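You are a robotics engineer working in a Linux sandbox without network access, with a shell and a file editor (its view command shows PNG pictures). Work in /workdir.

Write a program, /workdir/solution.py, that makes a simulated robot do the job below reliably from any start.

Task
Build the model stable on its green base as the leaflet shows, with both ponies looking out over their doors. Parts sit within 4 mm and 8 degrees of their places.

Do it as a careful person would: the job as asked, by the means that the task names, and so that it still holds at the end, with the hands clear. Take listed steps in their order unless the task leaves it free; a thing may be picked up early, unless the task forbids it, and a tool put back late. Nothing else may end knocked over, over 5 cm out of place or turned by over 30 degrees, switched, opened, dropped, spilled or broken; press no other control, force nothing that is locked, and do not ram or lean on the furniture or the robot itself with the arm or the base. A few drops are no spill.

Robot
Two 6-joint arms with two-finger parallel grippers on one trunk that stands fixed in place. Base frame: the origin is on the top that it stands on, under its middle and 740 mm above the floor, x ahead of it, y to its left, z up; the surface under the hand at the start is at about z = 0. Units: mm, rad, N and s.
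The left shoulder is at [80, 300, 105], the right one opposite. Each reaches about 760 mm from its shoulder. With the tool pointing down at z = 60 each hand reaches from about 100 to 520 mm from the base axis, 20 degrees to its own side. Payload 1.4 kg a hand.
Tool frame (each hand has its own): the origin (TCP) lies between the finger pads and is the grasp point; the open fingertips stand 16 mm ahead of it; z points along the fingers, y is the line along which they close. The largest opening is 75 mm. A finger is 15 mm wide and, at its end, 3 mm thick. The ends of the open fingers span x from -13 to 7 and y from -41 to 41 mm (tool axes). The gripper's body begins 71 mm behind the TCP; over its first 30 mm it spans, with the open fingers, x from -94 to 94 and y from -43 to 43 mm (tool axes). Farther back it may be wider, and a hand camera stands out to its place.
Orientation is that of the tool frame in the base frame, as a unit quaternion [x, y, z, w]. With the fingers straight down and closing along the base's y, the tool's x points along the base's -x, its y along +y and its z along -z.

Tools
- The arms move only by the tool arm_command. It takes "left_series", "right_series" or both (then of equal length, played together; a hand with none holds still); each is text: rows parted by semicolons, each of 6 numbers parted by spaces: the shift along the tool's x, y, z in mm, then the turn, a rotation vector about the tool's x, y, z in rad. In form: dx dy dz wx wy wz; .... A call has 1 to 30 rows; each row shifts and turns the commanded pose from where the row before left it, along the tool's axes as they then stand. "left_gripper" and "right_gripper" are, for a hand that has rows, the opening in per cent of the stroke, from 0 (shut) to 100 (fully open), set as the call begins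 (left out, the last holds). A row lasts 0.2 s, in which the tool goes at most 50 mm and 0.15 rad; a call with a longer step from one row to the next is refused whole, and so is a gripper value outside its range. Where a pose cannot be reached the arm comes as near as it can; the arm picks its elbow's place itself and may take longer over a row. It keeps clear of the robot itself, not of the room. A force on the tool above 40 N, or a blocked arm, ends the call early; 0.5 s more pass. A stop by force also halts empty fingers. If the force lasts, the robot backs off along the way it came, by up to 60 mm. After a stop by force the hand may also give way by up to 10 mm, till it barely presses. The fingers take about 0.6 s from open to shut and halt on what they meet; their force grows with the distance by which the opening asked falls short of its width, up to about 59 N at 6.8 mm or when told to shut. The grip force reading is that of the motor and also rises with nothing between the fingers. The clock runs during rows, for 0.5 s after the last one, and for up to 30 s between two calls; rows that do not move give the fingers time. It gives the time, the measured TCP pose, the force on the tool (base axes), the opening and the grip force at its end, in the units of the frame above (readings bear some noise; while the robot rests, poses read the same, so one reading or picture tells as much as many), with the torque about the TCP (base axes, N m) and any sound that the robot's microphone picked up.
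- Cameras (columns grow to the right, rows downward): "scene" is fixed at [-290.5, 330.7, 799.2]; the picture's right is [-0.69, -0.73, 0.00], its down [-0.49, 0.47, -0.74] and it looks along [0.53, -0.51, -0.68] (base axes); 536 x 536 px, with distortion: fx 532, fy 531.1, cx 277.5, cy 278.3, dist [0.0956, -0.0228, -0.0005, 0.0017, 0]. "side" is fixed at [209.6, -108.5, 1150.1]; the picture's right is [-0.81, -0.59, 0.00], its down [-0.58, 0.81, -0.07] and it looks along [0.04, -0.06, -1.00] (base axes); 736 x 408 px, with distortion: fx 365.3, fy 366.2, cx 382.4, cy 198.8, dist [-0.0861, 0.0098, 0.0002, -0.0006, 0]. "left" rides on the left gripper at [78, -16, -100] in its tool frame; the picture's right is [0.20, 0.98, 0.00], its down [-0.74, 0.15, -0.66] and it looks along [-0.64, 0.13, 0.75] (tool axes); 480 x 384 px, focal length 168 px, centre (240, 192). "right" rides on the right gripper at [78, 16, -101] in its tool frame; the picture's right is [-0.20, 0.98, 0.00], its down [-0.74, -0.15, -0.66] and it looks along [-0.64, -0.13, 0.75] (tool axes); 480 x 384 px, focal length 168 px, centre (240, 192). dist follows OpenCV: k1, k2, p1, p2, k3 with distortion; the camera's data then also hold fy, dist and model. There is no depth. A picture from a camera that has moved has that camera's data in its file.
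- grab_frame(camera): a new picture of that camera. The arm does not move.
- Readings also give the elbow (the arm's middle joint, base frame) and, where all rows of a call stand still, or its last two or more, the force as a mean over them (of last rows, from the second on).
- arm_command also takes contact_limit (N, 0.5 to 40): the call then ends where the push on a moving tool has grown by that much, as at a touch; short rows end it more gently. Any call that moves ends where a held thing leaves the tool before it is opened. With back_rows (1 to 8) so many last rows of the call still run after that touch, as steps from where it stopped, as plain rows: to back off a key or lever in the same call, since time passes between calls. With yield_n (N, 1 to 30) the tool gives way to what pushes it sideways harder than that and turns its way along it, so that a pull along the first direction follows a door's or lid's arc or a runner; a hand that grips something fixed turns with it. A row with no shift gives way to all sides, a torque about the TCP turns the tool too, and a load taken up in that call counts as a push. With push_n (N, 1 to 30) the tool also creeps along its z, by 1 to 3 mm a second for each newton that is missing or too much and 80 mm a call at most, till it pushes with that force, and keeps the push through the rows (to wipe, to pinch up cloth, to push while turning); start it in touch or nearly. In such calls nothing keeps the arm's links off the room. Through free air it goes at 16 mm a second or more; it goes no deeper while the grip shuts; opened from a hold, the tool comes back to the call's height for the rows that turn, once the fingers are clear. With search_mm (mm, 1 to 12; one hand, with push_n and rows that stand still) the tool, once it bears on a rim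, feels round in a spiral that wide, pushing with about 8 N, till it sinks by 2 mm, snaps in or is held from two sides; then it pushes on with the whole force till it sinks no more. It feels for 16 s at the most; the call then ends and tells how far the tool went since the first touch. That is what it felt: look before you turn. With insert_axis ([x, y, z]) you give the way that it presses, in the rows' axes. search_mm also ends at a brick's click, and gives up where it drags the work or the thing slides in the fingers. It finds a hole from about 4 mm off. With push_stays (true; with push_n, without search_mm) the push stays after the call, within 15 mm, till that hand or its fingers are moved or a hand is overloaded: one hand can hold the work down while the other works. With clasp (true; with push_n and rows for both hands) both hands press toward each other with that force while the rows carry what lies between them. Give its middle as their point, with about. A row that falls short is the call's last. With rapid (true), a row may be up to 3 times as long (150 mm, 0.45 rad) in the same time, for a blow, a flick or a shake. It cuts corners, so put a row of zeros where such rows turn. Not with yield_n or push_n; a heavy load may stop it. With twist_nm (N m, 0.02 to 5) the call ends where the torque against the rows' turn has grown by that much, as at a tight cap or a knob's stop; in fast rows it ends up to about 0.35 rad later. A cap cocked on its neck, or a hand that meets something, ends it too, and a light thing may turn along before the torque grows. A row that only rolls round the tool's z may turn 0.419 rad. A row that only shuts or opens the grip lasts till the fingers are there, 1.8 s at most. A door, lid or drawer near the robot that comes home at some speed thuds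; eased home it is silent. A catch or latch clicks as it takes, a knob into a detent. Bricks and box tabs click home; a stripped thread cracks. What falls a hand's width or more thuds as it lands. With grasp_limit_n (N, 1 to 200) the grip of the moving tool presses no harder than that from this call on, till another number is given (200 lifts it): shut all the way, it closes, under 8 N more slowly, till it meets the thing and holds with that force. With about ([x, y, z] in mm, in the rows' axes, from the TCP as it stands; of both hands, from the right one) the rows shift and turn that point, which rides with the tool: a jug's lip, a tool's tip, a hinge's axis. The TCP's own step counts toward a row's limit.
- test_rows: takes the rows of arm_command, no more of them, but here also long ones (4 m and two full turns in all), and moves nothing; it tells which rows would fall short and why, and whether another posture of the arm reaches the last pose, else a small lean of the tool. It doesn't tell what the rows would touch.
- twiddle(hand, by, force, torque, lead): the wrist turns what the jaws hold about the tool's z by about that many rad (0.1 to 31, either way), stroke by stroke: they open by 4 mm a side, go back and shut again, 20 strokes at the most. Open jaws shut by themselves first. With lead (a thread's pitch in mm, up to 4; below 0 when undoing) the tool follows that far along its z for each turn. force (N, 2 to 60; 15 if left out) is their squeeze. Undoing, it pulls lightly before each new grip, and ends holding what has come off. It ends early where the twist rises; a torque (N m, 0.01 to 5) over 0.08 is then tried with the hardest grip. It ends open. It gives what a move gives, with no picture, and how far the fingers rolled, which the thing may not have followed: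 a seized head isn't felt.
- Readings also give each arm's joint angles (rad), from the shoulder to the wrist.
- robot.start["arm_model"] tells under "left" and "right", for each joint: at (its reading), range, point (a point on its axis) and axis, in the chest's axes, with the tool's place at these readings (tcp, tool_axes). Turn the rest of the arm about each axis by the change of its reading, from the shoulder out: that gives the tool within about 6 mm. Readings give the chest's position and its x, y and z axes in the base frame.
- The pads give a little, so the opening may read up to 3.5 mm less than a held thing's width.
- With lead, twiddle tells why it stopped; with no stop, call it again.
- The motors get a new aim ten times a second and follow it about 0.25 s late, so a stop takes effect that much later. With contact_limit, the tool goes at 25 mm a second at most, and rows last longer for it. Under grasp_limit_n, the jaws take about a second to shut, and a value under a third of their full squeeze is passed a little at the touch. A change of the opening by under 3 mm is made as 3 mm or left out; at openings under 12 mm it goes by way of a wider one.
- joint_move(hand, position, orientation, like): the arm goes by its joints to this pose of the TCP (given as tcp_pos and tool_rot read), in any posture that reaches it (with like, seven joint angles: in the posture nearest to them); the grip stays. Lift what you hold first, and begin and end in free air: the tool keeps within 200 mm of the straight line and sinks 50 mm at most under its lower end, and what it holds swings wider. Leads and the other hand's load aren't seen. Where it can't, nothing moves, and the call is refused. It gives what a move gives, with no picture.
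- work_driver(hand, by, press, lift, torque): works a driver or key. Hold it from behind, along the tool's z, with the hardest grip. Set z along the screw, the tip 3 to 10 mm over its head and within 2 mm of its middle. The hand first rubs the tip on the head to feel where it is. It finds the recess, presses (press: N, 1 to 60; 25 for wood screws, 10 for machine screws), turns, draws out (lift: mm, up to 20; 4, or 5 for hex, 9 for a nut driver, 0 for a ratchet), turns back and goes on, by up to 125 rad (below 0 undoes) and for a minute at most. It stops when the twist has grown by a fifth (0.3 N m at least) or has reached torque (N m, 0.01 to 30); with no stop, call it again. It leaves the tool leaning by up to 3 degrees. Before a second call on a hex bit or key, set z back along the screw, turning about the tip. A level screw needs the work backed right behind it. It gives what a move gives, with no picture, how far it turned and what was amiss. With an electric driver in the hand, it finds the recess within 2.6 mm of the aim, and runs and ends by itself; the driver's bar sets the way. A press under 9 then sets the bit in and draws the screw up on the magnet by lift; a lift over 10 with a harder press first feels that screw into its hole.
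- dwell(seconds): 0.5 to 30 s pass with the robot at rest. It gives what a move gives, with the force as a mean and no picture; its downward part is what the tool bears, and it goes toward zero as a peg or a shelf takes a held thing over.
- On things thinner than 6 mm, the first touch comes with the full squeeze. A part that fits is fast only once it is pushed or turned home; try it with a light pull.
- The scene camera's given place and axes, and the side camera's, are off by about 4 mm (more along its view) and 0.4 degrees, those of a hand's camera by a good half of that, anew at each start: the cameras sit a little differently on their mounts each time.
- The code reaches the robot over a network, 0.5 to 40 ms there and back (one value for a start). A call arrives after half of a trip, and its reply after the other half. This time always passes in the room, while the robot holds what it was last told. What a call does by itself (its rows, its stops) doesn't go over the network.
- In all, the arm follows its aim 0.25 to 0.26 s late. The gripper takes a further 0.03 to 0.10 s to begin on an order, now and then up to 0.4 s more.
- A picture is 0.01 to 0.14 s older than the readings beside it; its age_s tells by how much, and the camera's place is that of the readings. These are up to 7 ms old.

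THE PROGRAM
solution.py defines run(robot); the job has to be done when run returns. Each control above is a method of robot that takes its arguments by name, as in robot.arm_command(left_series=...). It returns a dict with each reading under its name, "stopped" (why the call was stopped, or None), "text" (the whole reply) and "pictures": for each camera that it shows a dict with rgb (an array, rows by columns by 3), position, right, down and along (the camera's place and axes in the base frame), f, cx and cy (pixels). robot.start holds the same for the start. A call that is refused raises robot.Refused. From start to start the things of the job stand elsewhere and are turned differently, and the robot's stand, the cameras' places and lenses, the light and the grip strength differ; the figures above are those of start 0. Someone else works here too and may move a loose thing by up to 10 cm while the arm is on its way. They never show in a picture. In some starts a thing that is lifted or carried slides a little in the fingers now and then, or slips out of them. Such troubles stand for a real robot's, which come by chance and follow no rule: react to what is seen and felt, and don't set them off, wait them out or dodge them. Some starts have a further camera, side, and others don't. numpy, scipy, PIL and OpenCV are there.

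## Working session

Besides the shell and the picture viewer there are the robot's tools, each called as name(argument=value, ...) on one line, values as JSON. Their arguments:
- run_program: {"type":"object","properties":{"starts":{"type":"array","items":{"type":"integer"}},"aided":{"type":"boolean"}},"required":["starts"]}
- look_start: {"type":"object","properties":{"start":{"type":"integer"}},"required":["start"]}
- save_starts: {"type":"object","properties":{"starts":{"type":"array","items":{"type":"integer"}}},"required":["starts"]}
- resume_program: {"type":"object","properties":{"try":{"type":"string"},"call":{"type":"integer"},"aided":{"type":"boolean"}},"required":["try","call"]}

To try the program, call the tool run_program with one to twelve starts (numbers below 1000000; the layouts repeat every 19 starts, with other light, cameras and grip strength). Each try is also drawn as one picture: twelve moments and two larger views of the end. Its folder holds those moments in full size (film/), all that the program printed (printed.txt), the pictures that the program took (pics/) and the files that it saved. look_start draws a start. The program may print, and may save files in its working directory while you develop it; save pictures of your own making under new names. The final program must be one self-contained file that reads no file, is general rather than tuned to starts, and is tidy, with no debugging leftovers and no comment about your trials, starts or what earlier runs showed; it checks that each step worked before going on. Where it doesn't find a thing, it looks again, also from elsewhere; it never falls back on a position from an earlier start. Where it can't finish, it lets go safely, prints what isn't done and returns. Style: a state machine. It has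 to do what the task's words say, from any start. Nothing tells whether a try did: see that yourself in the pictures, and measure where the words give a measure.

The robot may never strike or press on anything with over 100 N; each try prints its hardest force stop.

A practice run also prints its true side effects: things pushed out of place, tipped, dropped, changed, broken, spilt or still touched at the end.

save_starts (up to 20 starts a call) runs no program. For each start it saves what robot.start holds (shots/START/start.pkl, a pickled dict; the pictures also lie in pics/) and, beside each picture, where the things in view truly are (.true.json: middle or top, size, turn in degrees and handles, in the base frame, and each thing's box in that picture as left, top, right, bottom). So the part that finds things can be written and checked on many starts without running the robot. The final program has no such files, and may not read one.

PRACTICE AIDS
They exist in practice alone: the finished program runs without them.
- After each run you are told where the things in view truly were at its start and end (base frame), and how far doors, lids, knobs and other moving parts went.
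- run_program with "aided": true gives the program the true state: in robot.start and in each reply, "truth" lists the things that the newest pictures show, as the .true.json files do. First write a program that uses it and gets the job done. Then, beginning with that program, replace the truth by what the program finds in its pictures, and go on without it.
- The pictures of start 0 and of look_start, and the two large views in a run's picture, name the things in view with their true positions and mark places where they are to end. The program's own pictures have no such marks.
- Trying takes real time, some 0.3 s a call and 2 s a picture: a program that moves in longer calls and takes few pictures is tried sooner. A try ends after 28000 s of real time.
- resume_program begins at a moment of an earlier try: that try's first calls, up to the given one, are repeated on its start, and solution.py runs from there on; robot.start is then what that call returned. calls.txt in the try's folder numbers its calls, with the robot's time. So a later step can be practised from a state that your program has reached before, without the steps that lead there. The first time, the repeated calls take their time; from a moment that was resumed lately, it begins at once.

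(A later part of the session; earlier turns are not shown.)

```bash
cd /workdir; cat src/30_vision.py
```

```text
# ---------------------------------------------------------------- pictures

class View:
    """One picture with its lens."""

    def __init__(self, picture):
        self.rgb = picture["rgb"].astype(np.float32)
        self.focal = picture["f"]
        self.centre = np.array([picture["cx"], picture["cy"]]) - 0.5
        self.size = np.array(self.rgb.shape[1::-1])

    def project(self, points):
        return points[..., :2] / points[..., 2:] * self.focal + self.centre

    def rays(self, pixels):
        return np.concatenate([(pixels - self.centre) / self.focal, np.ones(pixels.shape[:-1] + (1,))], -1)

    def inside(self, pixels, border=3):
        return np.all((pixels > border) & (pixels < self.size - 1 - border), -1)

    def colours(self, pixels):
        grid = pixels.reshape(len(pixels), -1, 2).astype(np.float32)
        found = cv2.remap(self.rgb, grid, None, cv2.INTER_LINEAR, borderMode=cv2.BORDER_REPLICATE)
        return found.reshape(pixels.shape[:-1] + (3,))


def tone(rgb):
    """A colour as two chroma values and a log brightness, so that shade and exposure matter little."""
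    red, green, blue = np.moveaxis(rgb + 8, -1, 0)
    total = red + green + blue
    return np.stack([4 * (red - blue) / total, 4 * (2 * green - red - blue) / total, 0.8 * np.log(total)], -1)


TONES = tone(np.array(list(PAINTS.values()), float))


class Render:
    """What a view would show of some shapes, each given with its pose in the camera's frame."""
    NEAR = 20.0

    def __init__(self, view, items):
        self.view, self.items, self.parts = view, items, []
        for index, (shape, T) in enumerate(items):
            faces = shape.faces @ T[:3, :3].T
            faces[:, 0] += T[:3, 3]
            corners = apply(T, shape.corners)
            front = np.linalg.det(faces) < -1e-3
            if corners[:, 2].max() < self.NEAR or not front.any():
                continue
            outline = view.project(corners) if corners[:, 2].min() > 1 else np.array([[-1e9, -1e9], [1e9, 1e9]])
            planes = np.linalg.inv(faces[front].transpose(0, 2, 1)).astype(np.float32)
            self.parts.append((index, outline.min(0), outline.max(0), planes, shape.three[front], shape.paints[front]))

    def cast(self, pixels):
        """The item, paint and plane (as n with n . p = 1) that is seen at each pixel; item -1 is none."""
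        rays = self.view.rays(pixels).astype(np.float32)
        nearness, planes = np.zeros(len(rays)), np.zeros((len(rays), 3))
        items, paints = np.full(len(rays), -1), np.full(len(rays), PAINT["unknown"])
        for index, low, high, faces, three, paint in self.parts:
            chosen = np.nonzero(np.all((pixels >= low) & (pixels <= high), 1))[0]
            w, a, b = (rays[chosen] @ faces[:, k].T for k in range(3))
            w[(a < 0) | (b < 0) | (a + b * three > w) | (b > w)] = 0
            face, w = w.argmax(1), w.max(1)
            nearer = w > nearness[chosen]
            chosen, face = chosen[nearer], face[nearer]
            nearness[chosen], planes[chosen] = w[nearer], faces[face, 0]
            items[chosen], paints[chosen] = index, paint[face]
        return items, paints, planes

    def edge_points(self, wanted, spacing):
        """Evenly spaced points on the edges of these items: place, picture normal, item, edge, part of the edge."""
        ends = np.concatenate([apply(self.items[k][1], self.items[k][0].edges) for k in wanted])
        counts = [len(self.items[k][0].edges) for k in wanted]
        item, number = np.repeat(wanted, counts), np.concatenate([np.arange(count) for count in counts])
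        keep = ends[:, :, 2].max(1) > self.NEAR + 1
        ends, item, number = ends[keep], item[keep], number[keep]
        way = ends[:, 1] - ends[:, 0]
        cut = np.maximum(self.NEAR - ends[:, :, 2], 0) / np.maximum(abs(way[:, 2:]), 1e-9)
        a, b = ends[:, 0] + cut[:, :1] * way, ends[:, 1] - cut[:, 1:] * way
        along = self.view.project(b) - self.view.project(a)
        length = norm(along, axis=1)
        count = np.where(length > 2.5, np.clip((length - 2) // spacing, 1, 300), 0).astype(int)
        edge = np.repeat(np.arange(len(a)), count)
        rank = np.arange(len(edge)) - np.repeat(np.cumsum(count) - count, count)
        a, b, length = a[edge], b[edge], length[edge]
        part = (1 + (length - 2) * (rank + 0.5) / count[edge]) / length
        part = part * a[:, 2] / (part * a[:, 2] + (1 - part) * b[:, 2])
        normals = along[edge][:, ::-1] * [-1, 1] / length[:, None]
        return a + part[:, None] * (b - a), normals, item[edge], number[edge], part

    def edges(self, wanted, spacing=3.0, any_background=False):
        """The points of these items' edges at which two different paints are seen to meet."""
        found = self.edge_points(wanted, spacing)
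        keep = self.view.inside(self.view.project(found[0]))
        points, normals, item, number, part = (values[keep] for values in found)
        pixels = self.view.project(points)
        sides = [self.cast(pixels + step * normals) for step in (-0.3, 0.3)]
        depth = np.array([np.sum(planes * points, 1) - 1 for _, _, planes in sides])
        own = np.array([items == item for items, _, _ in sides])
        paints = np.array([paint for _, paint, _ in sides])
        contrast = TONES[paints[1]] - TONES[paints[0]]
        keep = (own & (abs(depth) < 2e-4)).any(0) & (depth < 1e-3).all(0)
        if any_background:
            keep &= ((norm(contrast, axis=1) > 0.3) | ~own.all(0)) & ((paints < ROUGH) | ~own).all(0)
        else:
            keep &= (norm(contrast, axis=1) > 0.3) & (paints < ROUGH).all(0)
            for step in (-2.5, 2.5):
                keep[keep] = self.cast(pixels[keep] + step * normals[keep])[1] < ROUGH
        return Edges(self.view, *(values[keep] for values in (points, normals, contrast, item, number, part)))


class Edges:
    """Points at which a picture should show an edge, and the search for these edges."""
    STEP = 0.5

    def __init__(self, view, points, normals, contrast, item, number, part):
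        self.view, self.points, self.normals, self.contrast = view, points, normals, contrast
        self.item, self.number, self.part = item, number, part
        self.offsets = self.profiles = self.strength = None

    def slopes(self):
        """How far each point moves along its normal in the picture for a twist in the camera's frame."""
        depth = self.points[:, 2:]
        inward = -np.sum(self.normals * self.points[:, :2], 1, keepdims=True) / depth
        gradient = np.hstack([self.normals, inward]) * self.view.focal / depth
        return np.hstack([gradient, np.cross(self.points, gradient)])

    def scan(self, reach):
        """Reads the picture across each edge; strength is 1 where the colour changes as much as expected."""
        steps = np.arange(-reach - 2.5, reach + 2.6, self.STEP)
        across = self.view.project(self.points)[:, None] + steps[:, None] * self.normals[:, None]
        sideways = (self.normals[:, ::-1] * [1, -1])[:, None]
        self.profiles = sum(self.view.colours(across + k * sideways) for k in (-1, 0, 1)) / 3
        tones = tone(self.profiles)
        expected = self.contrast / np.sum(self.contrast ** 2, 1, keepdims=True)
        self.strength = np.einsum("nsk,nk->ns", tones[:, 7:-3] - tones[:, 3:-7], expected)
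        self.offsets = steps[5:-5]

    def locate(self, expected, reach):
        """The offset and strength of the best edge near each expected offset."""
        away = (self.offsets - expected[:, None]) / reach
        best = (np.minimum(self.strength, 1) + 0.1 * self.strength - 0.3 * away ** 2 - 9 * (abs(away) > 1)).argmax(1)
        rows, middle, around = np.arange(len(best))[:, None], best[:, None] + 5, np.arange(-4, 5)
        light = (self.profiles[rows, middle + np.arange(-5, 6)] / 255) ** 2.2
        rise = np.einsum("nsk,nk->ns", light[:, 2:] - light[:, :-2], light[:, 8] - light[:, 2])
        rise = np.maximum(rise - 0.5 * rise[:, 2:-2].max(1, keepdims=True), 0) + 1e-9
        return self.offsets[best] + self.STEP * (rise @ around) / rise.sum(1), self.strength[rows[:, 0], best]


def match_outline(view, shape, seen, others, root, random):
    """Seeks a shape near a pose in the camera's frame, even where it has moved far in the picture. The columns of root
    are its likely twists in its own frame. Tells the best twist and the shares of the outline shown there and before."""
    tones = tone(view.rgb)

    def shown(edges, twists, blur):
        """How much of each edge point shows after each of these twists."""
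        own = apply(inverse(seen), edges.points)
        moved = own @ Rotation.from_rotvec(twists[:, 3:]).as_matrix().transpose(0, 2, 1) + twists[:, None, :3]
        pixels = view.project(apply(seen, moved))
        sides = [cv2.remap(tones, (pixels + step * edges.normals).astype(np.float32), None, cv2.INTER_LINEAR,
                           borderMode=cv2.BORDER_REPLICATE) for step in (-blur, blur)]
        return np.tanh(norm(sides[1] - sides[0], axis=2) / (0.25 * blur))

    def outline(change):
        edges = Render(view, [(shape, seen @ twist(change))] + others).edges([0], 2.0, any_background=True)
        edges.points = apply(seen @ inverse(seen @ twist(change)), edges.points)
        return edges

    def climb(best, widths):
        edges = outline(root @ best)
        if len(edges.item) < 10:
            return best, 0.0
        best = best[None]
        for width in widths:
            tries = np.vstack([best, best[random.integers(len(best), size=600)] + width * random.normal(size=(600, len(best[0])))
                               * random.random((600, 1))])
            scores = shown(edges, tries @ root.T, 0.7 + width).mean(1) - 0.004 * np.sum(tries ** 2, 1)
            best = tries[np.argsort(-scores)[:10]]
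        return best[0], scores.max()

    start = np.zeros(root.shape[1])
    best, _ = climb(start, (2.5, 1.5, 0.8, 0.4, 0.2))
    best, score = climb(best, (0.8, 0.4, 0.2, 0.1))
    return root @ best, score, climb(start, (0.08, 0.05))[1]


# ---------------------------------------------------------------- what is known of the room

class Frame:
    """A frame whose pose in its parent's is estimated, with a shape if it is a thing."""
    size = 6

    def __init__(self, name, parent, local, shape=None):
        self.name, self.parent, self.local, self.shape = name, parent, local, shape
        self.slot = None

    @property
    def world(self):
        return self.local if self.parent is None else self.parent.world @ self.local

    def chain(self):
        return [self] + ([] if self.parent is None else self.parent.chain())

    def motions(self):
        """Its twist in the base frame for each of its errors, which are twists in its parent's frame."""
        return np.eye(6) if self.parent is None else adjoint(self.parent.world)

    def root(self, spread):
        """The errors that go with standard deviations along its own axes."""
        return adjoint(self.local) * spread

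    def correct(self, change):
        self.local = expm(np.block([[skew(change[3:]), change[:3, None]], [np.zeros(4)]])) @ self.local


class Tool(Frame):
    """A hand's true frame. Its joints read wrong by a constant, a sag and some play, and its shoulder is a little off."""
    size = 21
    PLAY = np.array([2.5, 2.0, 2.5, 2.5, 5.0, 3.0]) * 1e-3
    SPREAD = np.r_[3, 3, 3, 0.008, 0.008, 0.008, 0.045, 0.02, 0.045, np.full(6, 0.005), PLAY]
    # The constant errors turn a hand that points down in mid-reach, but hardly shift its fingertips.
    SHIFTS = np.hstack([np.eye(3), -joint_motions((-338, 0, -20), (0, 0.44, 1.29, 1.42, 0, 0))[:3], np.zeros((3, 12))])

    def __init__(self, side):
        super().__init__(side + " hand", None, np.eye(4))
        self.side, self.errors, self.angles = side, np.zeros(self.size), np.zeros(6)

    @property
    def shoulder(self):
        return SHOULDERS[self.side] + self.SHIFTS @ self.errors

    def gains(self, angles):
        """How the errors add to the joint angles in this posture."""
        motions = joint_motions(self.shoulder, angles)
        weight = apply(forward(self.shoulder, angles), (-40, 0, -110))
        levers = -(motions[2] + motions[3] * weight[1] - motions[4] * weight[0]) / [1, 300, 300, 150, 150, 150]
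        return np.hstack([np.zeros((6, 3)), np.eye(6), np.diag(levers), np.eye(6)])

    def true_angles(self, angles):
        return angles + self.gains(angles) @ self.errors

    def read_angles(self, true):
        return true - self.gains(true) @ self.errors

    def set_angles(self, angles):
        self.angles = angles
        self.local = forward(self.shoulder, self.true_angles(angles))

    def motions(self):
        motions = joint_motions(self.shoulder, self.true_angles(self.angles)) @ self.gains(self.angles)
        motions[:3] += self.SHIFTS
        return motions

    def root(self, spread):
        return np.diag(spread)

    def correct(self, change):
        self.errors = self.errors + change
        self.set_angles(self.angles)


class Estimate:
    """A Kalman filter over all frames, fed with the edges that pictures show."""
    PIXEL_NOISE = 0.8

    def __init__(self):
        self.frames, self.covariance = [], np.zeros((0, 0))
        self.random = np.random.default_rng(0)

    def add(self, frame, spread):
        start = len(self.covariance)
        frame.slot = slice(start, start + frame.size)
        self.frames.append(frame)
        self.covariance = np.pad(self.covariance, (0, frame.size))
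        self.loosen(frame, spread)
        return frame

    def loosen(self, frame, spread, own_axes=True):
        root = frame.root(spread) if own_axes else np.diag(spread)
        self.covariance[frame.slot, frame.slot] += root @ root.T

    def put(self, frame, parent, local, spread, own_axes=True):
        """Forgets what was known of a frame and gives it a new parent and pose."""
        frame.parent, frame.local = parent, local
        self.covariance[frame.slot], self.covariance[:, frame.slot] = 0, 0
        self.loosen(frame, spread, own_axes)

    def remember(self):
        return self.covariance.copy(), [{**vars(frame)} for frame in self.frames]

    def recall(self, memory):
        self.covariance = memory[0].copy()
        for frame, state in zip(self.frames, memory[1]):
            vars(frame).update(state)

    def joints_read(self, tool, angles):
        """The play of a joint is drawn anew as far as the arm has moved."""
        moved = abs(angles - tool.angles)
        kept = np.where(moved > 5e-4, 0.8, 0.98) * np.exp(-norm(moved) / 0.3)
        play = slice(tool.slot.stop - 6, tool.slot.stop)
        self.covariance[play] *= kept[:, None]
        self.covariance[:, play] *= kept
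        self.covariance[play, play] += np.diag(tool.PLAY ** 2 * (1 - kept ** 2))
        tool.errors = tool.errors * np.r_[np.ones(tool.size - 6), kept]
        tool.set_angles(angles)

    def motions(self, frame, seen_from):
        """The twist of a frame in the frame seen_from, for each of the filter's states."""
        result = np.zeros((6, len(self.covariance)))
        for sign, chain in ((1, frame.chain()), (-1, seen_from.chain())):
            for link in chain:
                result[:, link.slot] += sign * link.motions()
        return adjoint(inverse(seen_from.world)) @ result

    def spread(self, frame, seen_from):
        """The standard deviations of a frame's pose against another, along its own axes."""
        motions = self.motions(seen_from, frame)
        return np.sqrt(np.maximum(np.diag(motions @ self.covariance @ motions.T), 0))

    def correct(self, change):
        for frame in self.frames:
            if change[frame.slot].any():
                frame.correct(change[frame.slot])

    def observe(self, view, camera, things, others):
        """Fits the things to a picture; others only hide them. Tells how much of each thing's outline was found."""
        values, vectors = np.linalg.eigh(self.covariance)
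        root = vectors[:, values > 1e-12] * np.sqrt(values[values > 1e-12])
        state, information = np.zeros(root.shape[1]), np.eye(root.shape[1])
        for turn in range(3):
            edges = self.expected_edges(view, camera, things, others)
            if len(edges.item) < 5:
                break
            effect = self.effect(edges, camera, things) @ root
            reach = np.clip(np.ceil(3 * np.percentile(norm(effect, axis=1), 80)), 3, 24) if turn == 0 else 5 - turn
            edges.scan(reach + 2)
            step = self.search(edges, effect) if turn == 0 else np.zeros(len(state))
            step, information = self.refine(edges, effect, state, step, (4.0, 2.5, 2.0)[turn])
            self.correct(root @ step)
            state += step
        self.covariance = root @ np.linalg.solve(information, root.T)
        return self.support(view, camera, things, others)

    @staticmethod
    def expected_edges(view, camera, things, others):
        back = inverse(camera.world)
        render = Render(view, [(thing.shape, back @ thing.world) for thing in things + others])
        return render.edges(list(range(len(things))))

    def effect(self, edges, camera, things):
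        """How far each edge point moves in the picture for each of the filter's states."""
        slopes, effect = edges.slopes(), np.zeros((len(edges.item), len(self.covariance)))
        for k in np.unique(edges.item):
            effect[edges.item == k] = slopes[edges.item == k] @ self.motions(things[k], camera)
        return effect

    def search(self, edges, effect):
        """Tries many likely states at once and narrows in on the one that meets the most edges."""
        values, vectors = np.linalg.eigh(effect.T @ effect)
        vectors = vectors[:, values > 100][:, -14:]
        shifts = (effect @ vectors / edges.STEP).astype(np.float32)
        gain = np.clip(edges.strength, 0, 0.8).astype(np.float32)
        rows, middle = np.arange(len(gain)) * gain.shape[1], gain.shape[1] // 2
        best = np.zeros((1, vectors.shape[1]))
        for width in (1.2, 0.6, 0.4, 0.25, 0.15, 0.1, 0.05):
            moved = self.random.normal(size=(400, best.shape[1])) * (self.random.random((400, best.shape[1])) < 0.6)
            tries = np.vstack([best, best[self.random.integers(len(best), size=400)] + width * moved])
            blur = 0.5 + 0.3 * width * np.median(norm(shifts, axis=1))
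            smooth = cv2.GaussianBlur(gain, (2 * int(2 * blur) + 1, 1), blur).ravel()
            where = np.clip(tries.astype(np.float32) @ shifts.T + (middle + 0.5), 0, 2 * middle).astype(np.int32)
            score = 0.5 * smooth[rows + where].sum(1) - 0.5 * np.sum(tries ** 2, 1)
            best = tries[np.argsort(-score)[:8]]
        return vectors @ best[0]

    def refine(self, edges, effect, state, step, reach):
        """Robust least squares on the edges' offsets."""
        for width in (reach / 2, reach / 4, 0.45):
            offsets, strength = edges.locate(effect @ step, reach)
            for _ in range(2):
                miss = (offsets - effect @ step) / width
                weights = np.clip(4 * strength - 0.6, 0, 1) / (1 + miss ** 2) ** 1.5 / self.PIXEL_NOISE ** 2
                information = effect.T @ (weights[:, None] * effect) + np.eye(len(state))
                step = np.linalg.solve(information, effect.T @ (weights * offsets) - state)
        return step, information

    def support(self, view, camera, things, others):
        """For each thing, how many edge points should show and how many of them do."""
        edges = self.expected_edges(view, camera, things, others)
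        found = np.zeros(len(edges.item), bool)
        if len(found):
            edges.scan(2)
            offsets, strength = edges.locate(np.zeros(len(found)), 1.5)
            found = (abs(offsets) < 1.0) & (strength > 0.25)
        return {thing: (np.sum(edges.item == k), np.sum(found[edges.item == k])) for k, thing in enumerate(things)}
```

```bash
cd /workdir; cat src/35_finding.py src/40_space.py src/45_parts.py
```

```text
# ---------------------------------------------------------------- finding things by their colours

# Colours that tell things apart: chroma, brightness, the spread of that brightness, and the paints that show them.
COLOURS = (((0.72, 0.12), 4.8, 0.40, ("table", "rack", "rack side")),
           ((0.22, 0.93), 4.6, 0.40, ("grass", "green top")),
           ((1.45, -1.2), 4.3, 0.45, ("red", "red top")),
           ((-0.1, 0.00), 4.4, 0.28, ("slate",)),
           ((0.08, 0.02), 5.1, 0.28, ("white", "grey coat")),
           ((-0.85, 0.05), 5.0, 0.30, ("water",)),
           ((0.90, 0.45), 4.9, 0.25, ("straw",)),
           ((1.55, 0.25), 4.6, 0.35, ("gold",)),
           ((1.35, -0.45), 4.2, 0.35, ("brown coat",)))
COLOUR = {PAINT[paint]: index for index, colour in enumerate(COLOURS) for paint in colour[3]}
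COLOUR[PAINT["paper"]] = len(COLOURS)  # White with a print of any colour.


def colour_evidence(view):
    """For each colour and pixel, from 1 if it shows that colour to -1 if it shows another."""
    rgb = cv2.GaussianBlur(view.rgb, (3, 3), 0.7)
    wood = np.all(abs(tone(rgb) - TONES[PAINT["table"]]) < (0.35, 0.15, 0.7), -1)
    _, patches = cv2.connectedComponents(cv2.erode(wood.astype(np.uint8), np.ones((7, 7))))
    wood = (patches > 0) & (np.bincount(patches.ravel())[patches] > 1500)
    if wood.any():
        rgb *= np.array(PAINTS["table"]) / np.median(rgb[wood], 0)
    tones, likeness = tone(rgb), []
    for chroma, brightness, spread, _ in COLOURS:
        vivid, angle = norm(chroma), np.arctan2(chroma[1], chroma[0])
        miss = (tones - (*chroma, brightness)) @ rot_z(angle)[:3, :3] / (0.13 + 0.14 * vivid, 0.08 + 0.05 * vivid, spread)
        likeness.append((1 + np.sum(miss ** 2, -1) / 8) ** -5.5)
    likeness = np.array(likeness, np.float32)
    likeness[0] *= 2
    shares = likeness / (likeness.sum(0) + 0.001)
    wood, white = shares[COLOUR[PAINT["table"]]], shares[COLOUR[PAINT["white"]]]
    evidence = [-white, *(2 * shares[1:] - 1), white - wood]  # Wood is everywhere, so it speaks for nothing.
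    return np.array([0.5 * (plane + cv2.dilate(plane, np.ones((3, 3)))) for plane in evidence])


def over_table(view, camera):
    """The pixels that look at the table."""
    rays = view.rays(np.dstack(np.meshgrid(*map(np.arange, view.size)))) @ camera[:3, :3].T
    ahead = camera[0, 3] - camera[2, 3] * rays[..., 0] / np.minimum(rays[..., 2], -1e-6)
    return (rays[..., 2] < 0) & (ahead > 0) & (ahead < 720)


def covered(view, items):
    """The pixels at which these shapes would show, with a margin."""
    rows, columns = np.mgrid[1:view.size[1]:3, 1:view.size[0]:3]
    seen = Render(view, items).cast(np.column_stack([columns.ravel(), rows.ravel()]))[0] >= 0
    return cv2.dilate(cv2.resize(seen.reshape(rows.shape).astype(np.uint8), tuple(view.size)), np.ones((5, 5))) > 0


class Looks:
    """Points of the telling colours on some shapes, and from which sides each of them is seen."""
    BEARINGS, HEIGHTS = 16, 4

    def __init__(self, items, view, random):
        telling = [(shape, T) for shape, T in items if shape.telling]
        dots = []
        for shape, T in telling:
            places, normals, paints = shape.dots(max(200 // len(telling), 70), random)
            dots.append((apply(T, places), normals @ T[:3, :3].T, paints))
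        self.places, self.normals, paints = (np.concatenate(values) for values in zip(*dots))
        self.colours = np.array([COLOUR[paint] for paint in paints])
        areas = np.bincount(self.colours, norm(self.normals, axis=1))
        self.paints = set(paints)
        self.weights = np.sqrt(areas.max() / np.maximum(areas, 1))  # A small patch of another colour tells much.
        self.normals *= self.weights[self.colours, None]
        self.radius = norm(self.places[:, :2], axis=1).mean()
        self.seen = np.zeros((self.HEIGHTS, self.BEARINGS, len(paints)), bool)
        for height, bearing in np.ndindex(self.seen.shape[:2]):
            back = inverse(rot_z(2 * np.pi * bearing / self.BEARINGS) @ rot_y(0.35 * (height + 0.5))
                           @ shift(z=600) @ rot_x(np.pi))
            points = apply(back, self.places)
            _, found, planes = Render(view, [(shape, back @ T) for shape, T in items]).cast(view.project(points))
            self.seen[height, bearing] = (found == paints) & (np.sum(planes * points, 1) < 1.01)

    def seen_from(self, ways, yaws):
        """Which points are seen from these directions, when the shapes are turned by these angles."""
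        bearings = np.rint((np.arctan2(ways[:, 1], ways[:, 0]) - yaws) * self.BEARINGS / (2 * np.pi)).astype(int)
        heights = (np.arctan2(norm(ways[:, :2], axis=1), ways[:, 2]) / 0.35).astype(int)
        return self.seen[np.minimum(heights, self.HEIGHTS - 1), bearings % self.BEARINGS]


class Search:
    """Seeks a thing that rests on the table in one picture."""
    NEAREST, FARTHEST = 60.0, 700.0

    def __init__(self, view, camera, evidence, looks, random):
        self.view, self.camera, self.evidence, self.looks, self.random = view, camera, evidence, looks, random

    def guesses(self, count):
        """Random places (x, y, yaw) that put a point of the thing onto a pixel of its colour."""
        guesses, camera, looks = [np.zeros((0, 3))], self.camera, self.looks
        for colour in np.unique(looks.colours):
            rows, columns = np.nonzero(cv2.blur(self.evidence[colour], (3, 3)) > 0.3)
            if len(rows) > 8:
                share = min(int(count * np.mean(looks.colours == colour)), 20 * len(rows))
                chosen, yaw = self.random.integers(len(rows), size=share), self.random.uniform(-np.pi, np.pi, share)
                dot = self.random.choice(looks.places[looks.colours == colour], share)
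                rays = self.view.rays(np.column_stack([columns[chosen], rows[chosen]])) @ camera[:3, :3].T
                way = rays * (dot[:, 2:] - camera[2, 3]) / np.minimum(rays[:, 2:], -1e-6)
                middle = (way + camera[:3, 3]) @ (1, 1j, 0) - np.exp(1j * yaw) * (dot @ (1, 1j, 0))
                guesses.append(np.column_stack([middle.real, middle.imag, yaw])[norm(way, axis=1) < self.FARTHEST])
        guesses = np.vstack(guesses)
        return guesses[guesses[:, 0] > 0]

    def scores(self, guesses):
        """For each guess, about how many pixels the thing would explain, less those that speak against it."""
        view, looks, back = self.view, self.looks, inverse(self.camera)
        turns = back[:3, :3] @ Rotation.from_rotvec(guesses[:, 2:] * UP).as_matrix()
        points = turns @ looks.places.T + apply(back, guesses * (1, 1, 0))[:, :, None]
        depth = np.maximum(points[:, 2], self.NEAREST)
        areas = np.maximum(-np.sum(turns @ looks.normals.T * points, 1), 0) * view.focal ** 2 / norm(points, axis=1) ** 3
        areas *= looks.seen_from(self.camera[:3, 3] - guesses * (1, 1, 0), guesses[:, 2])
        u, v = (np.rint(points[:, k] / depth * view.focal + view.centre[k]).astype(int) for k in (0, 1))
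        inside = (depth > self.NEAREST) & (u >= 0) & (u < view.size[0]) & (v >= 0) & (v < view.size[1])
        return np.sum(areas * inside * (self.evidence[looks.colours, v * inside, u * inside] - 0.02), 1)

    def score(self, things, camera):
        """The same, pixel by pixel, for things as they are now thought to stand."""
        step = 1 + int(self.looks.radius / 35)
        rows, columns = np.mgrid[:self.view.size[1]:step, :self.view.size[0]:step].reshape(2, -1)
        render = Render(self.view, [(thing.shape, inverse(camera) @ thing.world) for thing in things])
        paints = render.cast(np.column_stack([columns, rows]))[1]
        return step ** 2 * sum(self.looks.weights[COLOUR[paint]] * np.sum(
            self.evidence[COLOUR[paint], rows[paints == paint], columns[paints == paint]]) for paint in self.looks.paints)


def best_places(searches, guesses, count):
    """The few best places (score, x, y, yaw) near these guesses, judged by all searches together."""
    def judge(places):
        return sum(search.scores(places) for search in searches)

    def differ(places, other):
        return (norm(places[:, :2] - other[:2], axis=1) > 0.3 * radius) | (abs(wrap(places[:, 2] - other[2])) > 0.5)

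    radius, random = searches[0].looks.radius, searches[0].random
    scores, results = judge(guesses) if len(guesses) else [], np.zeros((0, 4))
    for _ in range(count):
        if len(guesses):
            first = best = guesses[scores.argmax()]
            for width in (0.5, 0.5, 0.4, 0.4, 0.3, 0.2, 0.1):
                steps = random.normal(size=(50, 3)) * width * (radius, radius, 0.6) * 0.05 ** random.random((50, 3))
                tries = np.vstack([best, best + apply(rot_z(best[2]), steps)])
                values = judge(tries)
                best = tries[values.argmax()]
            if values.max() > 10 and differ(results[:, 1:], best).all():
                results = np.vstack([results, np.r_[values.max(), best]])
            other = differ(guesses, first) & differ(guesses, best)
            guesses, scores = guesses[other], scores[other]
    return results[np.argsort(-results[:, 0])]
# ---------------------------------------------------------------- free space

def beads(a, b, radius, count):
    """Balls (x, y, z, radius) along a line."""
    return np.column_stack([np.linspace(a, b, count), np.full(count, radius)])


def camera_mount(side):
    sign = SIDES[side]
    axes = np.array([(0.203 * sign, 0.979, 0), (-0.738, 0.153 * sign, -0.657), (-0.643, 0.133 * sign, 0.754)]).T
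    return pose(Rotation.from_matrix(axes).as_matrix(), (78, -16 * sign, -100.5))


def finger_balls():
    """Balls that fill the finger on the side of +y, with its pad at y = 0."""
    balls = []
    for z in (14.5, 9, 3, -4, -12, -21, -31, -42, -54):
        front, back, inner, outer = (np.interp(-z, -FINGER[:, 0], FINGER[:, k]) for k in range(1, 5))
        radius = (outer - inner) / 2
        ends = (front + 1 - radius, inner + radius, z), (back + min(radius, 4), inner + radius, z)
        balls.append(beads(*ends, radius, 2 + int((front - back) / (4 * radius + 2))))
    return np.vstack(balls + [beads((-2, 15, -66), (-80, 15, -66), 12, 5)])


def gripper_balls(side):
    """Balls that fill the gripper's body and the camera, in the tool's frame."""
    lens = camera_mount(side)[:3, 3] + (7, 0, -8)
    rails = [beads((x, -36, -86), (x, 36, -86), 15, 5) for x in (-5, -30, -55, -80)]
    return np.vstack(rails + [beads((-44, 0, -115), (-44, 0, -175), 38, 3), beads((-10, 0, -135), lens, 10, 7),
                              [(*lens, 21)]])


FINGER_BALLS = finger_balls()
GRIPPER_BALLS = {side: gripper_balls(side) for side in SIDES}
LINK_BALLS = {1: beads((0, 0, 130), (0, 0, UPPER_ARM), 45, 4), 2: beads((-60, 0, 50), FOREARM, 42, 5),
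              3: beads((0, 0, WRIST), (-65, 0, WRIST), 40, 3)}


def outline_balls(shape):
    """Points on the edges of a shape's solids."""
    points = []
    for T, half in shape.solids:
        for k, signs in itertools.product(range(3), itertools.product((-1, 1), repeat=2)):
            ends = np.array([np.insert(signs, k, end) for end in (-1, 1)]) * half
            points.append(beads(*apply(T, ends), 0, 2 + int(half[k] / 7)))
    return np.vstack(points)


def moved_balls(T, balls):
    return np.column_stack([apply(T, balls[:, :3]), balls[:, 3]])


def hand_balls(side, opening):
    finger = FINGER_BALLS + (0, opening / 2, 0, 0)
    return np.vstack([finger, finger * (1, -1, 1, 1), GRIPPER_BALLS[side]])


def arm_balls(shoulder, q, hand):
    """The balls of an arm in this posture; hand holds those that ride with the tool."""
    frames = links(shoulder, q)
    return np.vstack([moved_balls(frames[6], hand)] + [moved_balls(frames[k], LINK_BALLS[k]) for k in LINK_BALLS])


TABLE_SOLID = shift(z=-500), (3000, 3000, 500)
LIMBS = {link: Shape().box(low, high, "unknown").done() for link, low, high in (
    (1, (-42, -42, 0), (42, 42, UPPER_ARM + 42)), (2, (-100, -42, 0), (0, 42, FOREARM[2] + 40)),
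    (3, (-95, -40, 0), (40, 40, WRIST + 40)), (6, (-100, -50, -190), (18, 50, -64)))}


def trunk_shape():
    """The robot's mast with its foot, and the shoulders on their plates."""
    shape = Shape().box((-46, -46, 0), (46, 46, 75), "unknown").box((-30, -25, 75), (25, 25, 650), "unknown")
    for x, y, z in SHOULDERS.values():
        shape.box((x - 40, y - 40, 0), (x + 40, y + 40, z), "unknown")
        shape.box((x - 40, y - 100, 0), (x + 40, y + 100, 5), "unknown")
    return shape.done()


class Space:
    """Boxes to keep clear of."""

    def __init__(self, solids):
        self.solids = solids
        backs = np.array([inverse(T) for T, _ in solids], np.float32)
        self.turns = backs[:, :3, :3].transpose(1, 0, 2).reshape(-1, 3)
        self.shifts = backs[:, :3, 3].T[:, :, None]
        self.halves = np.array([half for _, half in solids], np.float32).T[:, :, None]

    def with_solids(self, solids):
        return Space(self.solids + solids)

    def gaps(self, balls):
        """How far each ball is from the nearest box."""
        local = (self.turns @ balls[:, :3].T.astype(np.float32)).reshape(3, -1, len(balls)) + self.shifts
        beyond = abs(local) - self.halves
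        outside = np.sqrt(np.sum(np.maximum(beyond, 0) ** 2, 0)) + np.minimum(beyond.max(0), 0)
        return outside.min(0) - balls[:, 3]

    def gap(self, balls):
        return float(self.gaps(balls).min())


def way_out(shoulder, T, hand, space, clear=14.0):
    """The nearest pose clear of everything that the hand can go to in a straight line without turning, or None."""
    level = np.cross(T[:3, 1], UP)
    ways = np.array([-T[:3, 2], UP, UP + level, UP - level, level, -level])
    ways, least = list(ways / norm(ways, axis=1, keepdims=True)), None
    for length in range(0, 150, 10):
        for way in ways.copy():
            there = pose(p=length * way) @ T
            q = solve(shoulder, there, 0.03)
            gap = -np.inf if q is None else space.gap(arm_balls(shoulder, q, hand))
            least = min(gap - 0.7, 4) if least is None else least
            if gap > clear:
                return there
            if not gap > least:
                ways = [other for other in ways if other is not way]
    return None


JOINT_REACH = np.array([500.0, 500.0, 450.0, 340.0, 280.0, 130.0])


def joint_distance(a, b):
    return norm((a - b) * JOINT_REACH, axis=-1)


def find_way(start, goal, gap, random, margin=25.0):
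    """Postures that lead from start to goal with gap(q) above a margin, which may narrow near the ends; or None."""
    ends = [(q, min(margin, gap(q) - 2)) for q in (start, goal)]

    def spare(q):
        return gap(q) - min([margin] + [least + 0.08 * joint_distance(q, end) for end, least in ends])

    def advance(a, b):
        """The farthest posture toward b that can be reached from a, and whether that is b."""
        length, gone, reached = joint_distance(a, b), 0.0, a
        while True:
            q = a + (b - a) * min(gone / max(length, 1e-9), 1)
            room = spare(q)
            if room < 0:
                return reached, False
            if gone >= length:
                return b, True
            reached, gone = q, gone + max(6.0, 0.8 * room)

    def grow(tree, target):
        nearest = min(tree, key=lambda way: joint_distance(way[-1], target))
        reached, arrived = advance(nearest[-1], target)
        if arrived or joint_distance(reached, nearest[-1]) > 10:
            tree.append(nearest + [reached])
        return arrived

    def shorten(way):
        for _ in range(25 * (len(way) > 2)):
            i, j = sorted(random.choice(len(way) - 1, 2, replace=False))
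            a, b = (way[k] + (way[k + 1] - way[k]) * random.random() for k in (i, j))
            if advance(a, b)[1]:
                way = way[:i + 1] + [a, b] + way[j + 1:]
        return way

    if advance(start, goal)[1]:
        return [start, goal]
    trees = [[start]], [[goal]]
    for turn in range(400):
        mine, other = trees[turn % 2], trees[1 - turn % 2]
        middle = start + (goal - start) * random.random() + np.array([0, -0.15, -0.15, 0, 0, 0])
        target = np.clip(middle + random.normal(size=6) * min(0.15 + turn / 300, 0.7), JOINT_LOW + 0.05, JOINT_HIGH - 0.05)
        grow(mine, target)
        if grow(other, mine[-1][-1]):
            return shorten(trees[0][-1] + trees[1][-1][-2::-1])
    return None
# ---------------------------------------------------------------- the kinds of parts and how they may be held

class Grip:
    """A way to hold a part: the tool's pose in the part's frame, the width between the pads, and how poor it is."""

    def __init__(self, point, yaw, tilt, width, cost=0.0, outward=0.0):
        self.pose = shift(*point) @ rot_z(yaw * DEG) @ shift(outward) @ rot_y(np.pi - tilt * DEG)
        self.width, self.cost = width, cost + ((tilt - 12) / 35) ** 2


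class Foot:
    """The end of a part that goes into a seat (or over it, if it is a cap), given by half its length and width.
    It is fed in tipped, with its far ends higher by rise; its low corner dips in at some inset from its place."""

    def __init__(self, half, inset, dip, rise, cap=False):
        self.half, self.inset, self.dip, self.sense = np.array(half, float), inset, dip, -1 if cap else 1
        self.tips = np.minimum(np.arctan2(rise, 2 * self.half - 3), 16 * DEG)


class Kind:
    """What parts of one kind share. They look the same after a turn of 2 pi / turns; the open fingers leave them
    some room on each side."""

    def __init__(self, name, shape, grips=(), foot=None, turns=1, room=10.0, force=50.0):
        self.name, self.shape, self.grips, self.foot = name, shape, grips, foot
        self.turns, self.room, self.force = turns, room, force


def panel_grips(heights):
    return [Grip((0, 0, z), yaw, tilt, 5, cost + abs(outward + 4) / 25, outward) for z, cost in heights
            for yaw in (0, 180) for tilt in (0, 10, 17, 24, 30, 36) for outward in (-34, -28, -16, -4, 8, 20, 26)]


def post_grips():
    return [Grip((0, 0, z), yaw, tilt, 18, (z - 76) / 40) for z in (76, 88, 100) for yaw in (0, 90, 180, 270)
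            for tilt in (0, 10, 20, 30, 38, 46, 54)]


def pony_grips():
    return [Grip((-4, 0, 47), yaw, tilt, 16) for yaw in (0, 180) for tilt in (-10, 0, 10, 20, 30, 40)]


def trough_grips():
    return [Grip((0, 0, 26), yaw, tilt, width, width / 50) for yaw, width in ((0, 22), (90, 50), (180, 22), (270, 50))
            for tilt in (0, 10, 20, 30)]


def roof_grips():
    return [Grip((0, 0, z), yaw, tilt, 26, z - 63) for yaw, z in ((0, 63), (90, 65), (180, 63), (270, 65))
            for tilt in (0, 10, 20, 28, 36, 44)]


def vane_grips():
    return [Grip((0, 0, 48), yaw, tilt, 6, outward=-3) for yaw in (0, 180) for tilt in (0, 10, 20, 28, 36, 44, 52)]


def base_grips():
    """One fingertip in a socket, the other at the base's edge."""
    spans = [(x, -68.2, 57.6, abs(x) / 100) for x in (-110, 0, 110)] + [(0, 93.2, 7.6, 2)]
    return [Grip((x, y, 25.5), yaw, 20, width, cost, -5.5) for x, y, width, cost in spans for yaw in (0, 180)]


WALL_GRIPS, PANEL_FOOT = panel_grips([(57, 0), (70, 0.6), (84, 1.5)]), Foot((PANEL_HALF, 0), 2.5, 3.5, 7)
BASE = Kind("base", base_shape(), base_grips(), room=6.5)
POST = Kind("post", post_shape(), post_grips(), Foot((9, 9), 4.5, 3.6, 5.5), 4, room=7)
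WALL = Kind("wall", wall_shape(), WALL_GRIPS, PANEL_FOOT, 2, room=6)
DIVIDER = Kind("divider", divider_shape(), WALL_GRIPS, PANEL_FOOT, 2, room=6)
DOOR = Kind("door", door_shape(), panel_grips([(48, 0), (55, 0.4), (61, 1)]), PANEL_FOOT, 2, room=6)
ROOF = Kind("roof", roof_shape(), roof_grips(), Foot((122, 67), 1.5, 3.6, 5.5, cap=True), 2, room=8)
TROUGH = Kind("trough", trough_shape(), trough_grips(), Foot((25, 11), 4.5, 3, 5.5), 2, force=30)
PONIES = [Kind(coat + " pony", pony_shape(coat + " coat"), pony_grips(), Foot((29, 14), 4.5, 3, 5.5), force=30)
          for coat in ("brown", "grey")]
VANE = Kind("vane", vane_shape(), vane_grips(), Foot((2.1, 2.1), 2.1, 2.5, 5.5), room=8)
LEAFLET, POST_RACK = Kind("leaflet", leaflet_shape()), Kind("post rack", post_rack_shape())
PANEL_RACK = Kind("panel rack", panel_rack_shape())


class Thing(Frame):
    """A thing of the job. It stands in a seat, or else on the table, or it is in a hand."""

    def __init__(self, kind, seat=None):
        super().__init__(kind.name, seat and seat.parent, seat.local if seat else np.eye(4), kind.shape)
        self.kind, self.seat = kind, seat


class Seat:
    """A place for a part, as its pose on a parent (or the table). It sinks so deep into a hole, or else into the
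    grooves of the posts that stand in two other seats."""

    def __init__(self, kind, parent, local, depth, between=()):
        self.kind, self.parent, self.local, self.depth, self.between = kind, parent, local, depth, between

    @property
    def world(self):
        return self.local if self.parent is None else self.parent.world @ self.local


def stable_seats(base, roof):
    """The places of all parts on the base, step by step as the leaflet shows them."""
    groove, sunk, middle = POST_HEIGHT - SOCKET_DEPTH, BASE_TOP - RECESS_DEPTH, STALLS[0][1]
    posts = [Seat(POST, base, shift(x, y, BASE_TOP - SOCKET_DEPTH), SOCKET_DEPTH) for x, y in SOCKETS]

    def panels(kind, *pairs):
        return [Seat(kind, base, span(*(np.r_[SOCKETS[k], BASE_TOP] for k in pair)), groove, [posts[k] for k in pair])
                for pair in pairs]

    return [[Seat(TROUGH, base, shift(*TROUGH_PLACE, sunk), RECESS_DEPTH)],
            [Seat(kind, base, flat(x, y, -np.pi / 2, sunk), RECESS_DEPTH) for kind, (x, y) in zip(PONIES, STALLS)],
            posts, panels(DIVIDER, (4, 1)), panels(WALL, (0, 1), (1, 2), (3, 0), (5, 2)), panels(DOOR, (3, 4), (4, 5)),
            [Seat(ROOF, base, shift(0, middle, 116.5), 5.5)],
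            [Seat(VANE, roof, shift(z=CUPOLA_TOP - 14), 14)]]
```

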